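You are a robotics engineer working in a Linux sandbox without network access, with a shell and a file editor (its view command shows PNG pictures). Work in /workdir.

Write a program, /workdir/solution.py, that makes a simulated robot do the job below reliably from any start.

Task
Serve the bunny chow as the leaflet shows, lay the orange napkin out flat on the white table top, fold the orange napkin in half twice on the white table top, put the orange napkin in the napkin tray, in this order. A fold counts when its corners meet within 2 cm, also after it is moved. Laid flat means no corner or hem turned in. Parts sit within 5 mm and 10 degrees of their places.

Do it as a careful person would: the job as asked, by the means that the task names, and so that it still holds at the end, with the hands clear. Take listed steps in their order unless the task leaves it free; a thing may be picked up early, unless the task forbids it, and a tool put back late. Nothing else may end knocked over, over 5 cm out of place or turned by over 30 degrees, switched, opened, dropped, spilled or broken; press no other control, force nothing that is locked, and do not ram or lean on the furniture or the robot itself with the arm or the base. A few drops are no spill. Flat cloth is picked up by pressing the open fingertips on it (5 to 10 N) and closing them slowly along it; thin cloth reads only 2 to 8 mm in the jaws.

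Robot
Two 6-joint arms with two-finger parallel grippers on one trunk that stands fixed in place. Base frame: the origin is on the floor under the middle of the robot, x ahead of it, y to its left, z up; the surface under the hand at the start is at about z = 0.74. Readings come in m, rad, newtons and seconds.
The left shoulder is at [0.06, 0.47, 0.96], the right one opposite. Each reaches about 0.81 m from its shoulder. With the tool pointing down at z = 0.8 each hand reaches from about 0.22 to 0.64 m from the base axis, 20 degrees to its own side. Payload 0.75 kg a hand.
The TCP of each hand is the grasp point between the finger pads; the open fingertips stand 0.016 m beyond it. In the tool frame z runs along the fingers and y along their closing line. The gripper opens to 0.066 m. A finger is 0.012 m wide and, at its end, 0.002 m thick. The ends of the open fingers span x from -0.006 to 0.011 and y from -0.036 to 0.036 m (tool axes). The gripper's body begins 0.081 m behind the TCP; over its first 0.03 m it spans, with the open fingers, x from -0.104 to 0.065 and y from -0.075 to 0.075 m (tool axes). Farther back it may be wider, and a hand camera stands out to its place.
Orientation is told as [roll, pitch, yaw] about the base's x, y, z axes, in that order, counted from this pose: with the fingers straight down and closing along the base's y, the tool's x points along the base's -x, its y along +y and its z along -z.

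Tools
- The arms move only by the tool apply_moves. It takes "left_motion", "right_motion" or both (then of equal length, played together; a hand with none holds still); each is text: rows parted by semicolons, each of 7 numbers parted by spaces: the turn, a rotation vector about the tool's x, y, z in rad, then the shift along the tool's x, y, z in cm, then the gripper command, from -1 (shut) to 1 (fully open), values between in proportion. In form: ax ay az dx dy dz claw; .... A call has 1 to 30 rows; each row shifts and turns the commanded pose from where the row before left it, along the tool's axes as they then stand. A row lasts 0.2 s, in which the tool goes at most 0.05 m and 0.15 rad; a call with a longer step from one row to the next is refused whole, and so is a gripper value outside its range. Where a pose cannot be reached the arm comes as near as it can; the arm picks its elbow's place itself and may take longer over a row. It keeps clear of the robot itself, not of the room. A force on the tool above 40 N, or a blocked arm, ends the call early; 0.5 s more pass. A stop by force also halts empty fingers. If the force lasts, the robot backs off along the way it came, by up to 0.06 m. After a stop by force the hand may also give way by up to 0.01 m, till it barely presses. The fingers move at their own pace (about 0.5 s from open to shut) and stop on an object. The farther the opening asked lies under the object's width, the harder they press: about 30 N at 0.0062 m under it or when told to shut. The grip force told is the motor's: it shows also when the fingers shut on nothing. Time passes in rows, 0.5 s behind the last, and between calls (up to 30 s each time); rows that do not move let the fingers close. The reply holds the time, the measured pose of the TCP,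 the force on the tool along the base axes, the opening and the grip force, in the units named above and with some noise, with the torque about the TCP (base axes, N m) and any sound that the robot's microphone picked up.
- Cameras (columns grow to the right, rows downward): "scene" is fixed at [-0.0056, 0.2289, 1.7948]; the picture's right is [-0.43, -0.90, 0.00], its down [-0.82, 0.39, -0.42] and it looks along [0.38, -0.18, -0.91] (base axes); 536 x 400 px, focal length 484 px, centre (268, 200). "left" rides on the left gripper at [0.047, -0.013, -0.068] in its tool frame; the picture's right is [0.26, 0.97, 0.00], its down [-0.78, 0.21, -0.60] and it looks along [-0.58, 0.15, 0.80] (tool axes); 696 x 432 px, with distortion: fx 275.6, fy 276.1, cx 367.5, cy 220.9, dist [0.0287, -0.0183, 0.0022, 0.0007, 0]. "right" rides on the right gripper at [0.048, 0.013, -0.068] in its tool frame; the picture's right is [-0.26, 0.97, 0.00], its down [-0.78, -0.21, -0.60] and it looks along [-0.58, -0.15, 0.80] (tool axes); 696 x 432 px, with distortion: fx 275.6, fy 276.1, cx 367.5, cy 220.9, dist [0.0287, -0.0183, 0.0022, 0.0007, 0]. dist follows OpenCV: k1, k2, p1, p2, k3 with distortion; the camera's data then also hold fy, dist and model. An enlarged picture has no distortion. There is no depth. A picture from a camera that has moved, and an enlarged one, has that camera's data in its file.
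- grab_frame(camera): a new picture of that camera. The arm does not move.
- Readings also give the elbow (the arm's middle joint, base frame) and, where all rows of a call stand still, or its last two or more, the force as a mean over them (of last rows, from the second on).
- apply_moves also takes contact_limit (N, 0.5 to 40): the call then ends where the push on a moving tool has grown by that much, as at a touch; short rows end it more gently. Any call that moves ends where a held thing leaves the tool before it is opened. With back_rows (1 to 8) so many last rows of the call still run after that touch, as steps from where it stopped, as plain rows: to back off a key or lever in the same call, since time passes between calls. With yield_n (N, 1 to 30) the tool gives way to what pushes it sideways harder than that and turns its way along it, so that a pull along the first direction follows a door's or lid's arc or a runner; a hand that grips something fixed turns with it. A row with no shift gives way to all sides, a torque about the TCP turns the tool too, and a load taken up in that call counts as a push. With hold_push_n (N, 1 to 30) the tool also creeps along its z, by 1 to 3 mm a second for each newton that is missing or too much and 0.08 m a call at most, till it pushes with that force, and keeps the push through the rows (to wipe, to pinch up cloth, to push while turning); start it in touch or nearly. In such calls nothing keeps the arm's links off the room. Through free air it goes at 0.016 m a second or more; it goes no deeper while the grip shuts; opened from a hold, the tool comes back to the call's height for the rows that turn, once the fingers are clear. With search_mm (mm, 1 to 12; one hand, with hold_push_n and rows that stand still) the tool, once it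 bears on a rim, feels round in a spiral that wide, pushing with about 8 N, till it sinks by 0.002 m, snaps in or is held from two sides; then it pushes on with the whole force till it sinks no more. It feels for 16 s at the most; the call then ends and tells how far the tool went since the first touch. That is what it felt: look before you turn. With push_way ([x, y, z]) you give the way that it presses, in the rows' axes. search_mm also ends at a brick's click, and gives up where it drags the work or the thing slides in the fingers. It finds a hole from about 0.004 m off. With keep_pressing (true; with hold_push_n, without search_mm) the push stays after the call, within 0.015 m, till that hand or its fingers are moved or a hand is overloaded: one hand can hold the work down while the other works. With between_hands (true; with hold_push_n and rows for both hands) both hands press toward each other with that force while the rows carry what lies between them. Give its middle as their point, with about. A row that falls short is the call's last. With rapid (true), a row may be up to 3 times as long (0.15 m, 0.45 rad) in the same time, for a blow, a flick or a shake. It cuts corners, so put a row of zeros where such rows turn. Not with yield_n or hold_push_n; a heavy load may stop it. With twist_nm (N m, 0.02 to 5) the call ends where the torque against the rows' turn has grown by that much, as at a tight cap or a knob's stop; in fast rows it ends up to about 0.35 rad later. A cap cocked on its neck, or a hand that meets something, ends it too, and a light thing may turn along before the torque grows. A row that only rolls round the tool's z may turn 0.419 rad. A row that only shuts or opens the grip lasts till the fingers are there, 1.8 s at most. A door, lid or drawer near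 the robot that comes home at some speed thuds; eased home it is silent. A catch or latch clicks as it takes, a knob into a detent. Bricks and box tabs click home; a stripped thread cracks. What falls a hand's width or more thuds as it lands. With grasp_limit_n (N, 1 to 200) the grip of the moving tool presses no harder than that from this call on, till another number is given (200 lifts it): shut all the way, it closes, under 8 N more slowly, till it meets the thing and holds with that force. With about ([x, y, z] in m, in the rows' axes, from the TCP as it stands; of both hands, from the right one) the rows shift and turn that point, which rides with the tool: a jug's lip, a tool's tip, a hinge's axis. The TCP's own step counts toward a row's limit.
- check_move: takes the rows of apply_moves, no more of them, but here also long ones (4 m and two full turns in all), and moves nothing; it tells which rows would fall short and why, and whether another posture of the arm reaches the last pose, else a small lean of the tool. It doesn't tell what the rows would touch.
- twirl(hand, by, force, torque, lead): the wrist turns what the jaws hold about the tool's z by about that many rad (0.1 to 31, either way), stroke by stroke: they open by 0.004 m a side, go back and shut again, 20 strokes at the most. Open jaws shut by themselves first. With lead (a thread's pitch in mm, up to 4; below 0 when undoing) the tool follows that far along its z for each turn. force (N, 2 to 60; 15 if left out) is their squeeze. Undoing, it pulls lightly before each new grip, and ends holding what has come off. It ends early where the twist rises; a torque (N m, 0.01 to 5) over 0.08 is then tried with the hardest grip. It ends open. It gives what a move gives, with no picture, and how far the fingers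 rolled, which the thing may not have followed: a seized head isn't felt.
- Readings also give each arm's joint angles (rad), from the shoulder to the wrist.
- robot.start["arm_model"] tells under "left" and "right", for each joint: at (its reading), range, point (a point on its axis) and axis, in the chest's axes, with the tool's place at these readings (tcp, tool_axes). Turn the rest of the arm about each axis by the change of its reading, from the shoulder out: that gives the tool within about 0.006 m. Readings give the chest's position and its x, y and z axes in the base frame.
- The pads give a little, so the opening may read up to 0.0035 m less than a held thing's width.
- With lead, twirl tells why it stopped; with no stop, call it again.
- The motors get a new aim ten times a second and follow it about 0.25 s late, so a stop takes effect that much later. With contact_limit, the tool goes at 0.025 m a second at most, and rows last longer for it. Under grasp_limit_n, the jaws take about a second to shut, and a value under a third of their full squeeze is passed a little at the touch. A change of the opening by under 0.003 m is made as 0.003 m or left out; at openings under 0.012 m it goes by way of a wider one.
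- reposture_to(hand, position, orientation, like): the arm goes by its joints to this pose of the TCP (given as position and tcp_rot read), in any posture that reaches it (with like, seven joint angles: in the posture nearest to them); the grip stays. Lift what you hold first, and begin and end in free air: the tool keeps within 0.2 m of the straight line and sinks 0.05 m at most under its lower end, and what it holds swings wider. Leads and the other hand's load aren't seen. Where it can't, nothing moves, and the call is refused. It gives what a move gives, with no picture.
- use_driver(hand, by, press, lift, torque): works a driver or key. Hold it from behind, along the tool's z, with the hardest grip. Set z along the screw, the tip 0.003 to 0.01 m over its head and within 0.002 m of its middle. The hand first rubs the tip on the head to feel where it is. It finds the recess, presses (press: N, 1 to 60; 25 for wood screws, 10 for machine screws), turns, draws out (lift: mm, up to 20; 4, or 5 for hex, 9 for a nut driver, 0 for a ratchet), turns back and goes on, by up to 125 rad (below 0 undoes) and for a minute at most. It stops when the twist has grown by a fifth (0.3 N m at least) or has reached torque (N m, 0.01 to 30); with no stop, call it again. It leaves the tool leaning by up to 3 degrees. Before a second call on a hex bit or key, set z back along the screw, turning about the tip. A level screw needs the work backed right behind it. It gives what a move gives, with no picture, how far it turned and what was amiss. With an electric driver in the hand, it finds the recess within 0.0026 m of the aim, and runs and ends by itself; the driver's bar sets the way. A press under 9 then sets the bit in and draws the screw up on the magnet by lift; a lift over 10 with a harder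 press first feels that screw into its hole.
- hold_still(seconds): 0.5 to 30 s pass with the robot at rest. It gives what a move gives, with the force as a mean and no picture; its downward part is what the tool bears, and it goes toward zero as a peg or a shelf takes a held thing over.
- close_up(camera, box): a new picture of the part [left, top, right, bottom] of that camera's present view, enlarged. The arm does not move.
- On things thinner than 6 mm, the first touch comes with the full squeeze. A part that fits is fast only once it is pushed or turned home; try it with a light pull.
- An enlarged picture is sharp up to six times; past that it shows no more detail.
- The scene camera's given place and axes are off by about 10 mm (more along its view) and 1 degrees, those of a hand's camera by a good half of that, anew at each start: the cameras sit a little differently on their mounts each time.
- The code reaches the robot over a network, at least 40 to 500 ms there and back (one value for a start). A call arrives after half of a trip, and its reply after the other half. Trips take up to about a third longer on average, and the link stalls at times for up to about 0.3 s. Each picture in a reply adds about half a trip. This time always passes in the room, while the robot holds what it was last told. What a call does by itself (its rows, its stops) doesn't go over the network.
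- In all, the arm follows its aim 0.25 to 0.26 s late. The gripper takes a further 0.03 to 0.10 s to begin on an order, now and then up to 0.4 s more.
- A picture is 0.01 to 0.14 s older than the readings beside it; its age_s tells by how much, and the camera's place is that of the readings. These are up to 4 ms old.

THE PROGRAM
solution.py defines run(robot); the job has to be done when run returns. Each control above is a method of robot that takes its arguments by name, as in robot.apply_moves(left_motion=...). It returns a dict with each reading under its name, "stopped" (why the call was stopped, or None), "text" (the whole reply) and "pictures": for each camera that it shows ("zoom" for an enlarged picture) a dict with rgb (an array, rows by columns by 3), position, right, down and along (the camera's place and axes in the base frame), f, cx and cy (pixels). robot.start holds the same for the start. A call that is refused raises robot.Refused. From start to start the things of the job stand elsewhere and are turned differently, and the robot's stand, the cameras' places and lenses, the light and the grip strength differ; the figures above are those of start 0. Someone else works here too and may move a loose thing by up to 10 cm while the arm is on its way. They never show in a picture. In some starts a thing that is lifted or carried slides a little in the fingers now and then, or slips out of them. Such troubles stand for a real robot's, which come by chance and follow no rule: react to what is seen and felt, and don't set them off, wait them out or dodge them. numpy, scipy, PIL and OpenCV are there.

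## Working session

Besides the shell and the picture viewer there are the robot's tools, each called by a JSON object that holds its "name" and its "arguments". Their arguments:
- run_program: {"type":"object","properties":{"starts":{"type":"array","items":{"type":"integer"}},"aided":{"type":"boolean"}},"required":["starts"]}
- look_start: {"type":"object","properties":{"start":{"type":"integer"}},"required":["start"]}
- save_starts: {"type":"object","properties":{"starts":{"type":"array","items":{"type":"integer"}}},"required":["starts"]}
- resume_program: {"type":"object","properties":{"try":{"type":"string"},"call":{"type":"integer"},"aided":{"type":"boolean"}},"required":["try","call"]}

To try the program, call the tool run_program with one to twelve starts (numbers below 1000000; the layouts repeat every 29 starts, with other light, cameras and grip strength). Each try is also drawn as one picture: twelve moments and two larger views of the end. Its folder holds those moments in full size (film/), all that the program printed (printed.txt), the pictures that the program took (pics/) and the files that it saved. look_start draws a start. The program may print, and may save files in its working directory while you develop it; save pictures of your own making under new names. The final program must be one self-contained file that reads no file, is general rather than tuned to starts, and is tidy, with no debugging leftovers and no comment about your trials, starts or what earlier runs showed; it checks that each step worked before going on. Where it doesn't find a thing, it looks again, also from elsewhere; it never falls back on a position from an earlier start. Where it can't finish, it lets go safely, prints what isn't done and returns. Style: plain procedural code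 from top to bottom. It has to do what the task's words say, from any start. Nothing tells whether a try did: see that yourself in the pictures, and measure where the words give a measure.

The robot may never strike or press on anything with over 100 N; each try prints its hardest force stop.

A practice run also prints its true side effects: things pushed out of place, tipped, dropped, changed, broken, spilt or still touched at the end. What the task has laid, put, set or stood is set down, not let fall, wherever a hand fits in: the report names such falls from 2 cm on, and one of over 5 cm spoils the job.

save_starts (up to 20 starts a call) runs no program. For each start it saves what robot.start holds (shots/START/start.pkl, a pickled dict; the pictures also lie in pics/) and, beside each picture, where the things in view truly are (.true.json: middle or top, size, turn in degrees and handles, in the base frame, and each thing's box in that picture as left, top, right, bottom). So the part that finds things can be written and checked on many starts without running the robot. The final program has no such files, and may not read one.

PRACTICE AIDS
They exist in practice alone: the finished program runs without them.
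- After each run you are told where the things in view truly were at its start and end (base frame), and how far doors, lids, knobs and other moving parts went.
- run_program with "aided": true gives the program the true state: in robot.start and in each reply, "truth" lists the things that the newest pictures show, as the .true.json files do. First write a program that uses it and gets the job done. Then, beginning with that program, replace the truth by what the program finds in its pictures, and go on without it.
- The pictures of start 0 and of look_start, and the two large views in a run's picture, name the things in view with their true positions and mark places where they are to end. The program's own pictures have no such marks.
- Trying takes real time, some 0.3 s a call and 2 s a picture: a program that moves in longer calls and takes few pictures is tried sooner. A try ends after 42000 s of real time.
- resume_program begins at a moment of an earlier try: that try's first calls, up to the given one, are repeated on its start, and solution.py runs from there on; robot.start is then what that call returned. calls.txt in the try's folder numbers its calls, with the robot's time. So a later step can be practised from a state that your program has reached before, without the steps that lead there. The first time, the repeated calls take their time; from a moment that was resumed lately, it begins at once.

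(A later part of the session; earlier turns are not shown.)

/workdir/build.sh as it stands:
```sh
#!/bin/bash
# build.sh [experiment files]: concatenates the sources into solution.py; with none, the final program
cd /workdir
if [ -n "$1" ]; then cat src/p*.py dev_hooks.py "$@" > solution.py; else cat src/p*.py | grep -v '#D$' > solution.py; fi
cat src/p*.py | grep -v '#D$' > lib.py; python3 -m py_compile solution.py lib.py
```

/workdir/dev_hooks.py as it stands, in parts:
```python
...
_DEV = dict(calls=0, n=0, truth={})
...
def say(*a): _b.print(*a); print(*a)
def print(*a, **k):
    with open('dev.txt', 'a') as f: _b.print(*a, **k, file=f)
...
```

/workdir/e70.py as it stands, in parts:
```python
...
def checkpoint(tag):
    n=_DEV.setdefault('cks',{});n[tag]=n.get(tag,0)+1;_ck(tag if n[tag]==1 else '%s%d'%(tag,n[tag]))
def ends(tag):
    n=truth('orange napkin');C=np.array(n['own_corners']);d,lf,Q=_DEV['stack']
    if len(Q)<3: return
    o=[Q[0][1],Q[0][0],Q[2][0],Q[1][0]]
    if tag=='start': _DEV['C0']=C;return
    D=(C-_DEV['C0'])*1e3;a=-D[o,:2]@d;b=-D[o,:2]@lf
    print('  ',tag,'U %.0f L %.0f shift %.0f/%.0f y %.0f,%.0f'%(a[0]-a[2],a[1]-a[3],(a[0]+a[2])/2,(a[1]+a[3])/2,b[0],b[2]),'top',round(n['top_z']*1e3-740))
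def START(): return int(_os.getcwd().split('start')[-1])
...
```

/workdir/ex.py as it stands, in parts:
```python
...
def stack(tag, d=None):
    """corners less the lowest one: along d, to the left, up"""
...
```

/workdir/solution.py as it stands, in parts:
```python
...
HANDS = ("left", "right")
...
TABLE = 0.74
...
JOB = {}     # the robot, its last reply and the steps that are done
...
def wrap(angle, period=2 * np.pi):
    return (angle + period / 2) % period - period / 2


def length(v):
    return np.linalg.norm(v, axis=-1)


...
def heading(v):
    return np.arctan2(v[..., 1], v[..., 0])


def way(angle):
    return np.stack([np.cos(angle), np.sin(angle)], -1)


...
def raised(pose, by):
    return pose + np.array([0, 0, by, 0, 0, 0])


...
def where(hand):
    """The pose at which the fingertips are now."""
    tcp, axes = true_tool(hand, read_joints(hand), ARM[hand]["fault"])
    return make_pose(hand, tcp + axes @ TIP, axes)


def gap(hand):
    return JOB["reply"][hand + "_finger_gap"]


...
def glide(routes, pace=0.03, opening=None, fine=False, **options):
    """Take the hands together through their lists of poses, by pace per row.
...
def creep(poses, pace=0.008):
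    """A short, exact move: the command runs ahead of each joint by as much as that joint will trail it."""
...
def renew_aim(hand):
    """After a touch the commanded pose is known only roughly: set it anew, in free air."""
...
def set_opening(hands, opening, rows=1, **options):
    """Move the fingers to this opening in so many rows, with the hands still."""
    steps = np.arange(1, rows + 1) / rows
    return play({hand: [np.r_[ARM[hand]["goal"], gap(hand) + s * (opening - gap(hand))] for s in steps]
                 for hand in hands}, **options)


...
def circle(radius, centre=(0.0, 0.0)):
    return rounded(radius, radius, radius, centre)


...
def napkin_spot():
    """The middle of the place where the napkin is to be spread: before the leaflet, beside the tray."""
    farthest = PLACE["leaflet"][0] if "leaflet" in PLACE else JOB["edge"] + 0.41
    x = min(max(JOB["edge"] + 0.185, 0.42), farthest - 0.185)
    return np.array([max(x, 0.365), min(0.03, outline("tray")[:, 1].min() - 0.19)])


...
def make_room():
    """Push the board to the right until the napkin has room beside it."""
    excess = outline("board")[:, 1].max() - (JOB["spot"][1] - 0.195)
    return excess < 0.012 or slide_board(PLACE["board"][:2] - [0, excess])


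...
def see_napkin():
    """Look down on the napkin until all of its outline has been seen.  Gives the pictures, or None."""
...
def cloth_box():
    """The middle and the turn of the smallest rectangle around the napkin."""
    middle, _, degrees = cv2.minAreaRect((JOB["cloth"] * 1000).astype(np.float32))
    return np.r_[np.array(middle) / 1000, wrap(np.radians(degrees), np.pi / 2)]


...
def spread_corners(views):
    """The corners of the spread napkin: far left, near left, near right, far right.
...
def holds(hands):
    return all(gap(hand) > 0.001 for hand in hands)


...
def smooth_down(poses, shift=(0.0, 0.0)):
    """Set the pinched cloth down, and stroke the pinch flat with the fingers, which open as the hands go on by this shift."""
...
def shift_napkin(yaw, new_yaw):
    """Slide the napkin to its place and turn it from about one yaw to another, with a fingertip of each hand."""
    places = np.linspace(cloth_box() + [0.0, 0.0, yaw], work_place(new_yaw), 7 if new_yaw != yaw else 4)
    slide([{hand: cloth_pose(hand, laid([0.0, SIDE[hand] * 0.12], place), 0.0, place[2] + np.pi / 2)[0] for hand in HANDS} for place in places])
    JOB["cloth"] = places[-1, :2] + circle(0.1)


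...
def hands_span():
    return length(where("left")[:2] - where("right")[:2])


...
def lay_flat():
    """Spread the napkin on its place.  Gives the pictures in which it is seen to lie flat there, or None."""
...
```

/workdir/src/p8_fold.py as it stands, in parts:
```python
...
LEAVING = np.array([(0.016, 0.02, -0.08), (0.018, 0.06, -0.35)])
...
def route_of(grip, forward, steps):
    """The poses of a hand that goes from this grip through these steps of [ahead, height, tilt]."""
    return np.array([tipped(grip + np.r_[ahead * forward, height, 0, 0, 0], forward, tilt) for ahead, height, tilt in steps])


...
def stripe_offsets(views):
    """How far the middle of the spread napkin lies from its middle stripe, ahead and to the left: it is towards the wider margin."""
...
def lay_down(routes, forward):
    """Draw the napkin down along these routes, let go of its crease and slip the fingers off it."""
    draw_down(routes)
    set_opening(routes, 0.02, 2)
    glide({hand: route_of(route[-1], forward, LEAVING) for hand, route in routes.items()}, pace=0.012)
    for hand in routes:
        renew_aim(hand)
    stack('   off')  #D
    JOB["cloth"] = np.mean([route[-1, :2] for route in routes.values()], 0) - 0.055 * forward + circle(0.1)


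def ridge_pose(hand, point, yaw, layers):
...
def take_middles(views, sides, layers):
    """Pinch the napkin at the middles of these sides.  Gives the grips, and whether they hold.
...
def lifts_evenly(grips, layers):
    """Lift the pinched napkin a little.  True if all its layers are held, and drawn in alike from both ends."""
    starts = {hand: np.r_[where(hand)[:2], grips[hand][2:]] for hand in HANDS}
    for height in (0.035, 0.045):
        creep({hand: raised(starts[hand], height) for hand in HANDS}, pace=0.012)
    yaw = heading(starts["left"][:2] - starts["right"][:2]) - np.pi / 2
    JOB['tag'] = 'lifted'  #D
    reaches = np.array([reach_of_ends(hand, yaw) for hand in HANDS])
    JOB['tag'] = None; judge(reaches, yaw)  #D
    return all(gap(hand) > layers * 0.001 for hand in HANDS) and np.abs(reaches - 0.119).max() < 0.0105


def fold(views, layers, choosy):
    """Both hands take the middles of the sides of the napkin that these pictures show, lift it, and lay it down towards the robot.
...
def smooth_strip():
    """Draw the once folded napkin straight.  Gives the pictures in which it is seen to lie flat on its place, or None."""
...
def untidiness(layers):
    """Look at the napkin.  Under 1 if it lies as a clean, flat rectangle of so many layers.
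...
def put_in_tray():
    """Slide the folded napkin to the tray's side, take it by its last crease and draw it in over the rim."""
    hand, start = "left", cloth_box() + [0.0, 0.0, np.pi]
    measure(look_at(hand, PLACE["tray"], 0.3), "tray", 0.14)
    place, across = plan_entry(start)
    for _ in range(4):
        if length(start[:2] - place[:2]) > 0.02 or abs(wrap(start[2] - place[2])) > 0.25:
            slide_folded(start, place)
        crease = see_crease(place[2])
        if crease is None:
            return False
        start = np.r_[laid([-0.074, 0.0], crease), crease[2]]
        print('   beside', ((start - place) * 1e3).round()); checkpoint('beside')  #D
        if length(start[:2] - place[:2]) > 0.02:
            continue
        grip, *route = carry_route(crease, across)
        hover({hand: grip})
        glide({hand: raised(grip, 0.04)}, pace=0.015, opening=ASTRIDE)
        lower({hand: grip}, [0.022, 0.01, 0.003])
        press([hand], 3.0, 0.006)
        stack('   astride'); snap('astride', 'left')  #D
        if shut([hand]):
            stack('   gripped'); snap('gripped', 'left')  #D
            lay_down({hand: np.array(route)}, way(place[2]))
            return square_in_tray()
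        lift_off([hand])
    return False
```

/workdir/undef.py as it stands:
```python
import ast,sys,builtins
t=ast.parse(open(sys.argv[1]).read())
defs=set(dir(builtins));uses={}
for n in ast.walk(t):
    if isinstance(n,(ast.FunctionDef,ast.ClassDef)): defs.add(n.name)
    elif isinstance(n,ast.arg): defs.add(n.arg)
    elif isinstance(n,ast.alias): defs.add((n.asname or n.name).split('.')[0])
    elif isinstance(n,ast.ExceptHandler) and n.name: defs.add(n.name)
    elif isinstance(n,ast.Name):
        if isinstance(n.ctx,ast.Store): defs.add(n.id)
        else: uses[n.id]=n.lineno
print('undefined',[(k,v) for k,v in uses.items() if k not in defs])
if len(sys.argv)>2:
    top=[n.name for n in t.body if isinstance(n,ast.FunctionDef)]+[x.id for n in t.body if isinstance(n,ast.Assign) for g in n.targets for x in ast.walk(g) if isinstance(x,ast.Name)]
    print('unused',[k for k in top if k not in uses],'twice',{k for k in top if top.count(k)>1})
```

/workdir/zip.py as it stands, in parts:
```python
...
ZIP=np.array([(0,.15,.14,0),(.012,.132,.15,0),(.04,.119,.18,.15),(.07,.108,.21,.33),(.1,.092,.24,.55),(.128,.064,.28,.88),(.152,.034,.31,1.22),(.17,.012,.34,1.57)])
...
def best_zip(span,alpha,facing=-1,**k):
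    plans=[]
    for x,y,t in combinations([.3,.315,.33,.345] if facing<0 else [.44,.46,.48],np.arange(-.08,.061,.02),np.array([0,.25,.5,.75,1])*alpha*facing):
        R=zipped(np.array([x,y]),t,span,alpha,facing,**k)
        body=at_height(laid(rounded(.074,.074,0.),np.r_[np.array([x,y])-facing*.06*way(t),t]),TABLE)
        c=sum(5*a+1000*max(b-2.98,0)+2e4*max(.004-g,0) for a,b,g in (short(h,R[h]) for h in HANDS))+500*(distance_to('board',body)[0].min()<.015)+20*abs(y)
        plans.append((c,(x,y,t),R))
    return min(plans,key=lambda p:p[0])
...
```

```bash
cd /workdir && python3 - <<'E'
s=open('src/p8_fold.py').read()
s=s.replace('''    hand, start = "left", cloth_box() + [0.0, 0.0, np.pi]
''','''    hand, start = "left", cloth_box()
    start[2] = JOB["crease"] + wrap(start[2] - JOB["crease"], np.pi / 2)
''')
s=s.replace('''    JOB["cloth"] = np.mean([route[-1, :2] for route in routes.values()], 0) - 0.055 * forward + circle(0.1)
''','''    JOB["cloth"] = np.mean([route[-1, :2] for route in routes.values()], 0) - 0.055 * forward + circle(0.1)
    JOB["crease"] = heading(forward)
''')
s=s.replace("return all(gap(hand) > layers * 0.001 for hand in HANDS) and np.abs(reaches - 0.119).max() < 0.0105","return all(layers * 0.001 < gap(hand) < 0.008 for hand in HANDS) and np.abs(reaches - 0.119).max() < 0.0135 - 0.003 * layers")
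open('src/p8_fold.py','w').write(s)
E
cat zip.py | grep -v '^VARS' > e77.py; cat >> e77.py <<'E'
MOST_LIFTS=3
A_=dict(facing=1,dtilt=-.15)
VARS=dict(Z0=dict(alpha=0.,dtilt=-.05),Z3=dict(alpha=.3,share=.4,dtilt=-.05),Z4=dict(alpha=.45,share=0.,dtilt=-.05),S=dict(alpha=.12,drift=.06,dtilt=-.05),
  A0=dict(alpha=0.,**A_),A3=dict(alpha=.3,**A_),A5=dict(alpha=.55,share=.6,**A_),A8=dict(alpha=.8,share=.45,**A_),AS=dict(alpha=.3,drift=.06,**A_))
_srv=serve
def serve(name):
    r=_srv(name)
    if not r: say('SERVE FAILED',name)
    return r or name=='spoon'
def fold2(views,choosy):
    corners=spread_corners(views)
    sides={hand:np.r_[(near+far)/2,heading(far-near)] for hand,(near,far) in zip(HANDS,corners[[[1,0],[2,3]],:2])}
    stack('FOLD 2',-way(sides['left'][2]));grips,held=take_middles(views,sides,2);ends('pinched')
    if not held or not (lifts_evenly(grips,2) or holds(HANDS) and not choosy):
        if grips: smooth_down(grips)
        return False
    span=hands_span()+.002
    glide({h:raised(np.r_[where(h)[:2],grips[h][2:]],.165) for h in HANDS},pace=.015);checkpoint('up')
    T=list(np.roll(['Z0','Z3','Z4','S'],START()//2));A=list(np.roll(['A0','A3','A5','A8','AS'],START()//2))
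    names=T+A+['A5'] if START()%2 else A+T+['Z3']
    P=_DEV['stack'][2]
    for k,name in enumerate(names):
        v=VARS[name];c,p,R=best_zip(span,**v);_DEV['stack']=(-way(p[2]),-way(p[2]+np.pi/2),P)
        print('PATH',name,round(c),np.array(p))
        glide({h:raised(r[0],.02) for h,r in R.items()},pace=.015)
        for i in range(len(ZIP)):
            creep({h:r[i] for h,r in R.items()},pace=.012)
            if i in (0,3,7): stack('   %s %s %s span %.0f'%({0:'hang',3:'mid',7:'low'}[i],[round((where(h)[2]-TABLE)*1e3) for h in R],[gap(h) for h in R],1e3*(length(where('left')[:3]-where('right')[:3])-span)))
        if not holds(HANDS): return True
        if k<len(names)-1: glide({h:raised(r[[5,3,0]],.02) for h,r in R.items()},pace=.02)
    fw=way(p[2])*v.get('facing',-1)
    set_opening(HANDS,.02,2);glide({h:route_of(r[-1],fw,LEAVING) for h,r in R.items()},pace=.012)
    for h in HANDS: renew_aim(h)
    stack('   off');JOB['cloth']=np.array(p[:2])-.055*fw+circle(.1);JOB['crease']=heading(fw)
    untidiness(4)
    if JOB['reply']['time']<950: put_in_tray()
    return True
def do_napkin():
    JOB['spot']=napkin_spot();make_room()
    views=lay_flat()
    if views is None or JOB['reply']['time']>800: return
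    JOB['offsets']=stripe_offsets(views)
    if not fold(views,1,False): return
    see_napkin();shift_napkin(0.,-np.pi/2)
    for k in range(3):
        views=smooth_strip()
        if views is None: return
        if fold2(views,k<2 and JOB['reply']['time']<780): break
def clear_hands(): pass
E
./build.sh ex.py e70.py e77.py && python3 undef.py solution.py
```

```text
undefined []
```

{"name": "run_program", "arguments": {"starts": [97,98,113,116,117,118,119,120,121,122,123,124], "aided": true}}

```text
start 97: the program ran to its end; ended at 812 s after 493 calls; force stops 0; side effects: none; picture: runs/192_start97/film.png
truly, at the start (base frame, m): serving board middle [0.356, -0.125, 0.748], turned -90.0 degrees; curry-filled loaf middle [0.563, -0.216, 0.77], turned -137.0 degrees; bread plug middle [0.518, 0.036, 0.752], turned -1.0 degrees; sambal spoon middle [0.586, -0.042, 0.746], turned 81.0 degrees; carrot sambal dish middle [0.31, -0.29, 0.756], turned 14.0 degrees; chutney dish middle [0.358, -0.397, 0.756], turned -140.0 degrees; raita dish middle [0.531, -0.35, 0.756], turned 39.0 degrees; orange napkin middle [0.47, 0.251, 0.757], its own corners [[0.455, 0.267, 0.741], [0.415, 0.215, 0.755], [0.449, 0.127, 0.741], [0.553, 0.3, 0.74]], 30% lying open; white table top top [0.556, 0.09, 0.74], turned -90.0 degrees; tray top [0.493, 0.509, 0.745], turned -93.0 degrees
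truly, at the end (base frame, m): serving board middle [0.358, -0.276, 0.748], turned -88.0 degrees; curry-filled loaf middle [0.358, -0.21, 0.779], turned 92.0 degrees; bread plug middle [0.359, -0.209, 0.812], turned 92.0 degrees; sambal spoon middle [0.304, -0.315, 0.755], turned -89.0 degrees; carrot sambal dish middle [0.407, -0.286, 0.765], turned -75.0 degrees; chutney dish middle [0.409, -0.35, 0.765], turned 131.0 degrees; raita dish middle [0.355, -0.32, 0.765], turned 25.0 degrees; orange napkin middle [0.341, 0.033, 0.741], its own corners [[0.237, 0.176, 0.745], [0.244, -0.119, 0.743], [0.481, -0.109, 0.746], [0.445, 0.155, 0.741]], 81% lying open; white table top top [0.556, 0.09, 0.74], turned -90.0 degrees; tray top [0.493, 0.509, 0.745], turned -93.0 degrees; napkin tray middle [0.493, 0.509, 0.754], turned -93.0 degrees

start 98: the program ran to its end; ended at 993 s after 565 calls; force stops 0; side effects: none; picture: runs/192_start98/film.png
truly, at the start (base frame, m): serving board middle [0.331, -0.171, 0.748], turned -87.0 degrees; curry-filled loaf middle [0.585, -0.171, 0.77], turned 12.0 degrees; bread plug middle [0.614, -0.347, 0.752], turned -130.0 degrees; sambal spoon middle [0.515, -0.032, 0.746], turned 78.0 degrees; carrot sambal dish middle [0.469, -0.132, 0.756], turned 95.0 degrees; chutney dish middle [0.465, -0.326, 0.756], turned -104.0 degrees; raita dish middle [0.425, -0.479, 0.756], turned -96.0 degrees; orange napkin middle [0.429, 0.175, 0.762], its own corners [[0.419, 0.213, 0.741], [0.424, 0.091, 0.744], [0.427, 0.04, 0.741], [0.511, 0.244, 0.744]], 28% lying open; white table top top [0.556, 0.04, 0.74], turned -90.0 degrees; tray top [0.355, 0.346, 0.745], turned -91.0 degrees; leaflet middle [0.761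, -0.127, 0.873], turned -90.0 degrees; napkin tray middle [0.355, 0.346, 0.754], turned -91.0 degrees
truly, at the end (base frame, m): serving board middle [0.341, -0.279, 0.748], turned -86.0 degrees; curry-filled loaf middle [0.338, -0.213, 0.779], turned -86.0 degrees; bread plug middle [0.339, -0.214, 0.812], turned 94.0 degrees; sambal spoon middle [0.288, -0.322, 0.755], turned -86.0 degrees; carrot sambal dish middle [0.392, -0.286, 0.765], turned 113.0 degrees; chutney dish middle [0.396, -0.351, 0.765], turned 170.0 degrees; raita dish middle [0.34, -0.322, 0.765], turned -125.0 degrees; orange napkin middle [0.378, -0.085, 0.743], its own corners [[0.452, -0.155, 0.744], [0.448, -0.157, 0.742], [0.435, -0.158, 0.741], [0.435, -0.15, 0.746]], 27% lying open; white table top top [0.556, 0.04, 0.74], turned -90.0 degrees; tray top [0.355, 0.346, 0.745], turned -91.0 degrees; napkin tray middle [0.355, 0.346, 0.754], turned -91.0 degrees; leaflet middle [0.761, -0.127, 0.873], turned -90.0 degrees

start 113: the program ran to its end; ended at 572 s after 373 calls; force stops 0; side effects: none; picture: runs/192_start113/film.png
truly, at the start (base frame, m): serving board middle [0.307, -0.17, 0.748], turned -96.0 degrees; curry-filled loaf middle [0.467, -0.093, 0.77], turned -87.0 degrees; bread plug middle [0.486, -0.264, 0.752], turned 175.0 degrees; sambal spoon middle [0.449, -0.476, 0.746], turned -169.0 degrees; carrot sambal dish middle [0.462, -0.183, 0.756], turned 118.0 degrees; chutney dish middle [0.464, 0.005, 0.756], turned 66.0 degrees; raita dish middle [0.339, -0.413, 0.756], turned -180.0 degrees; orange napkin middle [0.384, 0.179, 0.761], its own corners [[0.356, 0.202, 0.741], [0.325, 0.152, 0.766], [0.407, 0.047, 0.742], [0.441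, 0.266, 0.748]], 31% lying open; white table top top [0.506, 0.04, 0.74], turned -90.0 degrees; tray top [0.311, 0.446, 0.745], turned -88.0 degrees; napkin tray middle [0.311, 0.446, 0.754], turned -88.0 degrees; leaflet middle [0.713, -0.164, 0.873], turned -92.0 degrees
truly, at the end (base frame, m): serving board middle [0.302, -0.283, 0.748], turned -94.0 degrees; curry-filled loaf middle [0.308, -0.22, 0.779], turned 86.0 degrees; bread plug middle [0.31, -0.221, 0.812], turned -94.0 degrees; sambal spoon middle [0.243, -0.319, 0.755], turned -94.0 degrees; carrot sambal dish middle [0.351, -0.299, 0.765], turned 98.0 degrees; chutney dish middle [0.345, -0.362, 0.765], turned -32.0 degrees; orange napkin middle [0.393, 0.181, 0.756], its own corners [[0.355, 0.203, 0.741], [0.319, 0.153, 0.763], [0.397, 0.033, 0.745], [0.475, 0.277, 0.747]], 38% lying open; white table top top [0.506, 0.04, 0.74], turned -90.0 degrees; tray top [0.311, 0.446, 0.745], turned -88.0 degrees; napkin tray middle [0.311, 0.446, 0.754], turned -88.0 degrees; leaflet middle [0.713, -0.164, 0.873], turned -92.0 degrees

start 116: the program ran to its end; ended at 715 s after 549 calls; force stops 0; side effects: none; picture: runs/192_start116/film.png
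truly, at the start (base frame, m): serving board middle [0.292, -0.208, 0.748], turned -93.0 degrees; curry-filled loaf middle [0.448, -0.098, 0.77], turned 59.0 degrees; bread plug middle [0.383, 0.008, 0.752], turned -14.0 degrees; sambal spoon middle [0.485, -0.198, 0.746], turned -155.0 degrees; carrot sambal dish middle [0.55, -0.083, 0.756], turned 143.0 degrees; chutney dish middle [0.382, -0.402, 0.756], turned -6.0 degrees; raita dish middle [0.277, -0.375, 0.756], turned -136.0 degrees; orange napkin middle [0.471, 0.186, 0.759], its own corners [[0.447, 0.205, 0.741], [0.422, 0.133, 0.749], [0.506, 0.051, 0.741], [0.531, 0.258, 0.743]], 28% lying open; white table top top [0.506, 0.04, 0.74], turned -90.0 degrees; tray top [0.389, 0.428, 0.745], turned -78.0 degrees; napkin tray middle [0.389, 0.428, 0.754], turned -78.0 degrees; leaflet middle [0.715, -0.168, 0.873], turned -92.0 degrees
truly, at the end (base frame, m): serving board middle [0.292, -0.208, 0.748], turned -93.0 degrees; curry-filled loaf middle [0.448, -0.098, 0.77], turned 59.0 degrees; bread plug middle [0.383, 0.008, 0.752], turned -14.0 degrees; sambal spoon middle [0.485, -0.198, 0.746], turned -155.0 degrees; carrot sambal dish middle [0.55, -0.083, 0.756], turned 143.0 degrees; chutney dish middle [0.382, -0.402, 0.756], turned -6.0 degrees; raita dish middle [0.277, -0.375, 0.756], turned -136.0 degrees; orange napkin middle [0.471, 0.186, 0.759], its own corners [[0.447, 0.205, 0.741], [0.422, 0.133, 0.749], [0.506, 0.051, 0.741], [0.531, 0.258, 0.743]], 28% lying open; white table top top [0.506, 0.04, 0.74], turned -90.0 degrees; tray top [0.389, 0.428, 0.745], turned -78.0 degrees; napkin tray middle [0.389, 0.428, 0.754], turned -78.0 degrees; leaflet middle [0.715, -0.168, 0.873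], turned -92.0 degrees
SERVE FAILED loaf

start 117: the program ran to its end; ended at 1082 s after 565 calls; force stops 0; side effects: none; picture: runs/192_start117/film.png
truly, at the start (base frame, m): serving board middle [0.341, -0.168, 0.748], turned -96.0 degrees; curry-filled loaf middle [0.492, -0.443, 0.77], turned 79.0 degrees; bread plug middle [0.586, 0.037, 0.752], turned -86.0 degrees; sambal spoon middle [0.469, -0.121, 0.746], turned 88.0 degrees; carrot sambal dish middle [0.535, -0.325, 0.756], turned -18.0 degrees; chutney dish middle [0.553, -0.059, 0.756], turned -13.0 degrees; raita dish middle [0.334, -0.352, 0.756], turned 115.0 degrees; orange napkin middle [0.475, 0.188, 0.755], its own corners [[0.447, 0.202, 0.74], [0.418, 0.111, 0.76], [0.496, 0.051, 0.741], [0.566, 0.292, 0.741]], 38% lying open; white table top top [0.556, 0.04, 0.74], turned -90.0 degrees; tray top [0.38, 0.401, 0.745], turned -88.0 degrees; napkin tray middle [0.38, 0.401, 0.754], turned -88.0 degrees
truly, at the end (base frame, m): serving board middle [0.332, -0.285, 0.748], turned -96.0 degrees; curry-filled loaf middle [0.339, -0.22, 0.779], turned -96.0 degrees; bread plug middle [0.34, -0.219, 0.812], turned -97.0 degrees; sambal spoon middle [0.272, -0.32, 0.755], turned -95.0 degrees; carrot sambal dish middle [0.38, -0.302, 0.765], turned -99.0 degrees; chutney dish middle [0.374, -0.365, 0.765], turned -110.0 degrees; raita dish middle [0.323, -0.328, 0.765], turned 49.0 degrees; orange napkin middle [0.399, -0.048, 0.745], its own corners [[0.356, -0.138, 0.741], [0.356, -0.142, 0.742], [0.357, -0.139, 0.743], [0.414, -0.072, 0.741]], 26% lying open; white table top top [0.556, 0.04, 0.74], turned -90.0 degrees; tray top [0.38, 0.401, 0.745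], turned -88.0 degrees; napkin tray middle [0.38, 0.401, 0.754], turned -88.0 degrees; leaflet middle [0.769, -0.15, 0.873], turned -91.0 degrees

start 118: the program ran to its end; ended at 951 s after 608 calls; force stops 0; side effects: none; picture: runs/192_start118/film.png
truly, at the start (base frame, m): serving board middle [0.314, -0.221, 0.748], turned 91.0 degrees; curry-filled loaf middle [0.547, -0.224, 0.77], turned 0.0 degrees; bread plug middle [0.465, -0.168, 0.752], turned 75.0 degrees; sambal spoon middle [0.489, -0.012, 0.746], turned 53.0 degrees; carrot sambal dish middle [0.495, -0.325, 0.756], turned 16.0 degrees; chutney dish middle [0.372, -0.393, 0.756], turned 81.0 degrees; raita dish middle [0.533, -0.417, 0.756], turned -43.0 degrees; orange napkin middle [0.443, 0.175, 0.763], its own corners [[0.427, 0.206, 0.741], [0.385, 0.115, 0.762], [0.442, 0.046, 0.741], [0.521, 0.225, 0.744]], 27% lying open; white table top top [0.506, 0.04, 0.74], turned -90.0 degrees; tray top [0.346, 0.463, 0.745], turned -79.0 degrees; leaflet middle [0.714, -0.152, 0.873], turned -89.0 degrees
truly, at the end (base frame, m): serving board middle [0.317, -0.284, 0.748], turned 93.0 degrees; curry-filled loaf middle [0.321, -0.347, 0.779], turned 93.0 degrees; bread plug middle [0.32, -0.348, 0.812], turned 93.0 degrees; sambal spoon middle [0.37, -0.242, 0.755], turned 93.0 degrees; carrot sambal dish middle [0.267, -0.274, 0.765], turned 124.0 degrees; chutney dish middle [0.264, -0.211, 0.765], turned 175.0 degrees; raita dish middle [0.319, -0.24, 0.765], turned 139.0 degrees; orange napkin middle [0.343, 0.459, 0.749], its own corners [[0.291, 0.374, 0.748], [0.305, 0.373, 0.746], [0.277, 0.385, 0.749], [0.291, 0.38, 0.75]], 27% lying open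; white table top top [0.506, 0.04, 0.74], turned -90.0 degrees; tray top [0.346, 0.463, 0.745], turned -79.0 degrees; napkin tray middle [0.346, 0.463, 0.754], turned -79.0 degrees

start 119: the program ran to its end; ended at 961 s after 614 calls; force stops 0; side effects: none; picture: runs/192_start119/film.png
truly, at the start (base frame, m): serving board middle [0.263, -0.196, 0.748], turned -91.0 degrees; curry-filled loaf middle [0.436, -0.282, 0.77], turned 85.0 degrees; bread plug middle [0.407, 0.0, 0.752], turned 158.0 degrees; sambal spoon middle [0.424, -0.1, 0.746], turned -175.0 degrees; carrot sambal dish middle [0.399, -0.385, 0.756], turned -76.0 degrees; chutney dish middle [0.389, -0.163, 0.756], turned 176.0 degrees; raita dish middle [0.343, -0.473, 0.756], turned 29.0 degrees; orange napkin middle [0.373, 0.183, 0.758], its own corners [[0.348, 0.197, 0.741], [0.331, 0.107, 0.746], [0.41, 0.06, 0.743], [0.429, 0.27, 0.741]], 30% lying open; white table top top [0.456, 0.04, 0.74], turned -90.0 degrees; tray top [0.365, 0.44, 0.745], turned -117.0 degrees; leaflet middle [0.654, -0.123, 0.873], turned -88.0 degrees
truly, at the end (base frame, m): serving board middle [0.282, -0.282, 0.748], turned -91.0 degrees; curry-filled loaf middle [0.285, -0.219, 0.779], turned -91.0 degrees; bread plug middle [0.287, -0.22, 0.812], turned -91.0 degrees; sambal spoon middle [0.224, -0.32, 0.755], turned -91.0 degrees; carrot sambal dish middle [0.331, -0.294, 0.765], turned -168.0 degrees; chutney dish middle [0.331, -0.359, 0.765], turned 85.0 degrees; raita dish middle [0.277, -0.326, 0.765], turned 116.0 degrees; orange napkin middle [0.356, 0.439, 0.748], its own corners [[0.383, 0.342, 0.747], [0.381, 0.341, 0.748], [0.38, 0.345, 0.75], [0.384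, 0.348, 0.746]], 27% lying open; white table top top [0.456, 0.04, 0.74], turned -90.0 degrees; tray top [0.365, 0.44, 0.745], turned -117.0 degrees; napkin tray middle [0.365, 0.44, 0.754], turned -117.0 degrees

start 120: the program ran to its end; ended at 1002 s after 657 calls; force stops 0; side effects: none; picture: runs/192_start120/film.png
truly, at the start (base frame, m): serving board middle [0.306, -0.225, 0.748], turned -90.0 degrees; curry-filled loaf middle [0.489, -0.283, 0.77], turned -157.0 degrees; bread plug middle [0.54, -0.162, 0.752], turned 11.0 degrees; sambal spoon middle [0.498, -0.047, 0.746], turned 32.0 degrees; carrot sambal dish middle [0.386, -0.446, 0.756], turned -2.0 degrees; chutney dish middle [0.38, -0.026, 0.756], turned 93.0 degrees; raita dish middle [0.306, -0.435, 0.756], turned -119.0 degrees; orange napkin middle [0.464, 0.106, 0.757], its own corners [[0.443, 0.14, 0.74], [0.389, 0.057, 0.761], [0.429, -0.034, 0.742], [0.568, 0.156, 0.741]], 36% lying open; white table top top [0.506, -0.01, 0.74], turned -90.0 degrees; tray top [0.449, 0.347, 0.745], turned -73.0 degrees; leaflet middle [0.716, -0.152, 0.873], turned -88.0 degrees; napkin tray middle [0.449, 0.347, 0.754], turned -73.0 degrees
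truly, at the end (base frame, m): serving board middle [0.307, -0.28, 0.748], turned -89.0 degrees; curry-filled loaf middle [0.308, -0.217, 0.779], turned 91.0 degrees; bread plug middle [0.309, -0.218, 0.812], turned -89.0 degrees; sambal spoon middle [0.253, -0.321, 0.755], turned -87.0 degrees; carrot sambal dish middle [0.357, -0.291, 0.765], turned -2.0 degrees; chutney dish middle [0.359, -0.355, 0.765], turned 6.0 degrees; raita dish middle [0.304, -0.324, 0.765], turned -74.0 degrees; orange napkin middle [0.39, -0.088, 0.743], its own corners [[0.461, -0.159, 0.742], [0.458, -0.16, 0.741], [0.447, -0.163, 0.742], [0.452, -0.155, 0.754]], 27% lying open; white table top top [0.506, -0.01, 0.74], turned -90.0 degrees; tray top [0.449, 0.347, 0.745], turned -73.0 degrees; napkin tray middle [0.449, 0.347, 0.754], turned -73.0 degrees; leaflet middle [0.716, -0.152, 0.873], turned -88.0 degrees

start 121: the program ran to its end; ended at 1101 s after 620 calls; force stops 0; side effects: none; picture: runs/192_start121/film.png
truly, at the start (base frame, m): serving board middle [0.329, -0.271, 0.748], turned -88.0 degrees; curry-filled loaf middle [0.518, -0.321, 0.77], turned -5.0 degrees; bread plug middle [0.604, -0.318, 0.752], turned -85.0 degrees; sambal spoon middle [0.504, -0.141, 0.746], turned 44.0 degrees; carrot sambal dish middle [0.59, -0.513, 0.756], turned 118.0 degrees; chutney dish middle [0.546, -0.425, 0.756], turned -122.0 degrees; raita dish middle [0.296, -0.529, 0.756], turned -164.0 degrees; orange napkin middle [0.461, 0.053, 0.763], its own corners [[0.442, 0.082, 0.74], [0.4, 0.023, 0.754], [0.485, -0.08, 0.741], [0.515, 0.132, 0.743]], 29% lying open; white table top top [0.556, -0.06, 0.74], turned -90.0 degrees; tray top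 [0.428, 0.373, 0.745], turned -123.0 degrees; napkin tray middle [0.428, 0.373, 0.754], turned -123.0 degrees
truly, at the end (base frame, m): serving board middle [0.321, -0.272, 0.748], turned -89.0 degrees; curry-filled loaf middle [0.32, -0.209, 0.779], turned -89.0 degrees; bread plug middle [0.319, -0.211, 0.812], turned 91.0 degrees; sambal spoon middle [0.265, -0.315, 0.757], turned -90.0 degrees; carrot sambal dish middle [0.371, -0.284, 0.765], turned 60.0 degrees; chutney dish middle [0.372, -0.348, 0.765], turned 144.0 degrees; raita dish middle [0.318, -0.316, 0.765], turned 136.0 degrees; orange napkin middle [0.367, -0.016, 0.751], its own corners [[0.273, -0.015, 0.741], [0.256, 0.03, 0.756], [0.341, -0.128, 0.745], [0.359, -0.089, 0.741]], 31% lying open; white table top top [0.556, -0.06, 0.74], turned -90.0 degrees; tray top [0.428, 0.373, 0.745], turned -123.0 degrees; napkin tray middle [0.428, 0.373, 0.754], turned -123.0 degrees; leaflet middle [0.759, -0.249, 0.873], turned -88.0 degrees

start 122: the program ran to its end; ended at 1097 s after 608 calls; force stops 0; side effects: none; picture: runs/192_start122/film.png
truly, at the start (base frame, m): serving board middle [0.414, -0.07, 0.748], turned 92.0 degrees; curry-filled loaf middle [0.53, -0.282, 0.77], turned -60.0 degrees; bread plug middle [0.368, -0.308, 0.752], turned -123.0 degrees; sambal spoon middle [0.584, 0.023, 0.746], turned -19.0 degrees; carrot sambal dish middle [0.627, -0.193, 0.756], turned 151.0 degrees; chutney dish middle [0.568, -0.091, 0.756], turned -96.0 degrees; raita dish middle [0.609, -0.384, 0.756], turned -33.0 degrees; orange napkin middle [0.559, 0.23, 0.759], its own corners [[0.536, 0.255, 0.74], [0.564, 0.155, 0.746], [0.599, 0.095, 0.741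], [0.62, 0.304, 0.741]], 29% lying open; white table top top [0.606, 0.09, 0.74], turned -90.0 degrees; tray top [0.493, 0.513, 0.745], turned -94.0 degrees; napkin tray middle [0.493, 0.513, 0.754], turned -94.0 degrees
truly, at the end (base frame, m): serving board middle [0.423, -0.276, 0.748], turned 93.0 degrees; curry-filled loaf middle [0.427, -0.338, 0.779], turned -87.0 degrees; bread plug middle [0.426, -0.336, 0.812], turned -87.0 degrees; sambal spoon middle [0.478, -0.231, 0.755], turned 92.0 degrees; carrot sambal dish middle [0.372, -0.267, 0.765], turned -132.0 degrees; chutney dish middle [0.369, -0.202, 0.765], turned -3.0 degrees; raita dish middle [0.424, -0.232, 0.765], turned -60.0 degrees; orange napkin middle [0.365, -0.033, 0.747], its own corners [[0.456, 0.036, 0.741], [0.402, 0.004, 0.74], [0.421, -0.132, 0.746], [0.413, -0.103, 0.742]], 30% lying open; white table top top [0.606, 0.09, 0.74], turned -90.0 degrees; tray top [0.493, 0.513, 0.745], turned -94.0 degrees; napkin tray middle [0.493, 0.513, 0.754], turned -94.0 degrees; leaflet middle [0.814, -0.127, 0.873], turned -88.0 degrees

start 123: the program ran to its end; ended at 492 s after 366 calls; force stops 0; side effects: none; picture: runs/192_start123/film.png
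truly, at the start (base frame, m): serving board middle [0.313, -0.077, 0.748], turned -88.0 degrees; curry-filled loaf middle [0.487, -0.305, 0.77], turned 133.0 degrees; bread plug middle [0.468, -0.171, 0.752], turned 114.0 degrees; sambal spoon middle [0.52, 0.07, 0.746], turned -166.0 degrees; carrot sambal dish middle [0.25, -0.242, 0.756], turned 104.0 degrees; chutney dish middle [0.539, -0.024, 0.756], turned 35.0 degrees; raita dish middle [0.341, -0.259, 0.756], turned -174.0 degrees; orange napkin middle [0.385, 0.293, 0.76], its own corners [[0.371, 0.318, 0.741], [0.307, 0.247, 0.74], [0.361, 0.182, 0.741], [0.507, 0.354, 0.741]], 33% lying open; white table top top [0.506, 0.14, 0.74], turned -90.0 degrees; tray top [0.343, 0.558, 0.745], turned -71.0 degrees; napkin tray middle [0.343, 0.558, 0.754], turned -71.0 degrees; leaflet middle [0.715, -0.024, 0.873], turned -91.0 degrees
truly, at the end (base frame, m): serving board middle [0.347, -0.287, 0.748], turned -82.0 degrees; curry-filled loaf middle [0.34, -0.224, 0.779], turned -82.0 degrees; bread plug middle [0.341, -0.223, 0.812], turned -82.0 degrees; sambal spoon middle [0.296, -0.334, 0.755], turned -83.0 degrees; carrot sambal dish middle [0.398, -0.292, 0.765], turned 97.0 degrees; chutney dish middle [0.406, -0.355, 0.765], turned -15.0 degrees; raita dish middle [0.349, -0.331, 0.765], turned -123.0 degrees; orange napkin middle [0.403, 0.151, 0.746], its own corners [[0.384, 0.306, 0.741], [0.272, 0.184, 0.784], [0.399, -0.055, 0.745], [0.572, 0.16, 0.741]], 82% lying open; white table top top [0.506, 0.14, 0.74], turned -90.0 degrees; tray top [0.343, 0.558, 0.745], turned -71.0 degrees; leaflet middle [0.715, -0.024, 0.873], turned -91.0 degrees

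start 124: the program ran to its end; ended at 1157 s after 638 calls; force stops 0; side effects: none; picture: runs/192_start124/film.png
truly, at the start (base frame, m): serving board middle [0.293, -0.067, 0.748], turned -87.0 degrees; curry-filled loaf middle [0.48, -0.174, 0.77], turned 85.0 degrees; bread plug middle [0.311, -0.301, 0.752], turned -95.0 degrees; sambal spoon middle [0.503, -0.043, 0.746], turned 108.0 degrees; carrot sambal dish middle [0.516, -0.353, 0.756], turned -104.0 degrees; chutney dish middle [0.562, -0.154, 0.756], turned 70.0 degrees; raita dish middle [0.31, -0.38, 0.756], turned 47.0 degrees; orange napkin middle [0.455, 0.181, 0.76], its own corners [[0.439, 0.205, 0.74], [0.402, 0.144, 0.758], [0.46, 0.046, 0.741], [0.534, 0.232, 0.742]], 27% lying open; white table top top [0.506, 0.04, 0.74], turned -90.0 degrees; tray top [0.357, 0.433, 0.745], turned -79.0 degrees; leaflet middle [0.707, -0.158, 0.873], turned -91.0 degrees; napkin tray middle [0.357, 0.433, 0.754], turned -79.0 degrees
truly, at the end (base frame, m): serving board middle [0.32, -0.284, 0.748], turned -83.0 degrees; curry-filled loaf middle [0.313, -0.221, 0.779], turned 98.0 degrees; bread plug middle [0.315, -0.222, 0.812], turned -82.0 degrees; sambal spoon middle [0.269, -0.332, 0.755], turned -83.0 degrees; carrot sambal dish middle [0.371, -0.289, 0.765], turned -171.0 degrees; chutney dish middle [0.379, -0.353, 0.765], turned -13.0 degrees; raita dish middle [0.321, -0.329, 0.765], turned 113.0 degrees; orange napkin middle [0.38, -0.034, 0.747], its own corners [[0.463, 0.088, 0.741], [0.394, 0.017, 0.744], [0.428, -0.163, 0.751], [0.439, -0.151, 0.749]], 37% lying open; white table top top [0.506, 0.04, 0.74], turned -90.0 degrees; tray top [0.357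, 0.433, 0.745], turned -79.0 degrees; napkin tray middle [0.357, 0.433, 0.754], turned -79.0 degrees; leaflet middle [0.707, -0.158, 0.873], turned -91.0 degrees
```

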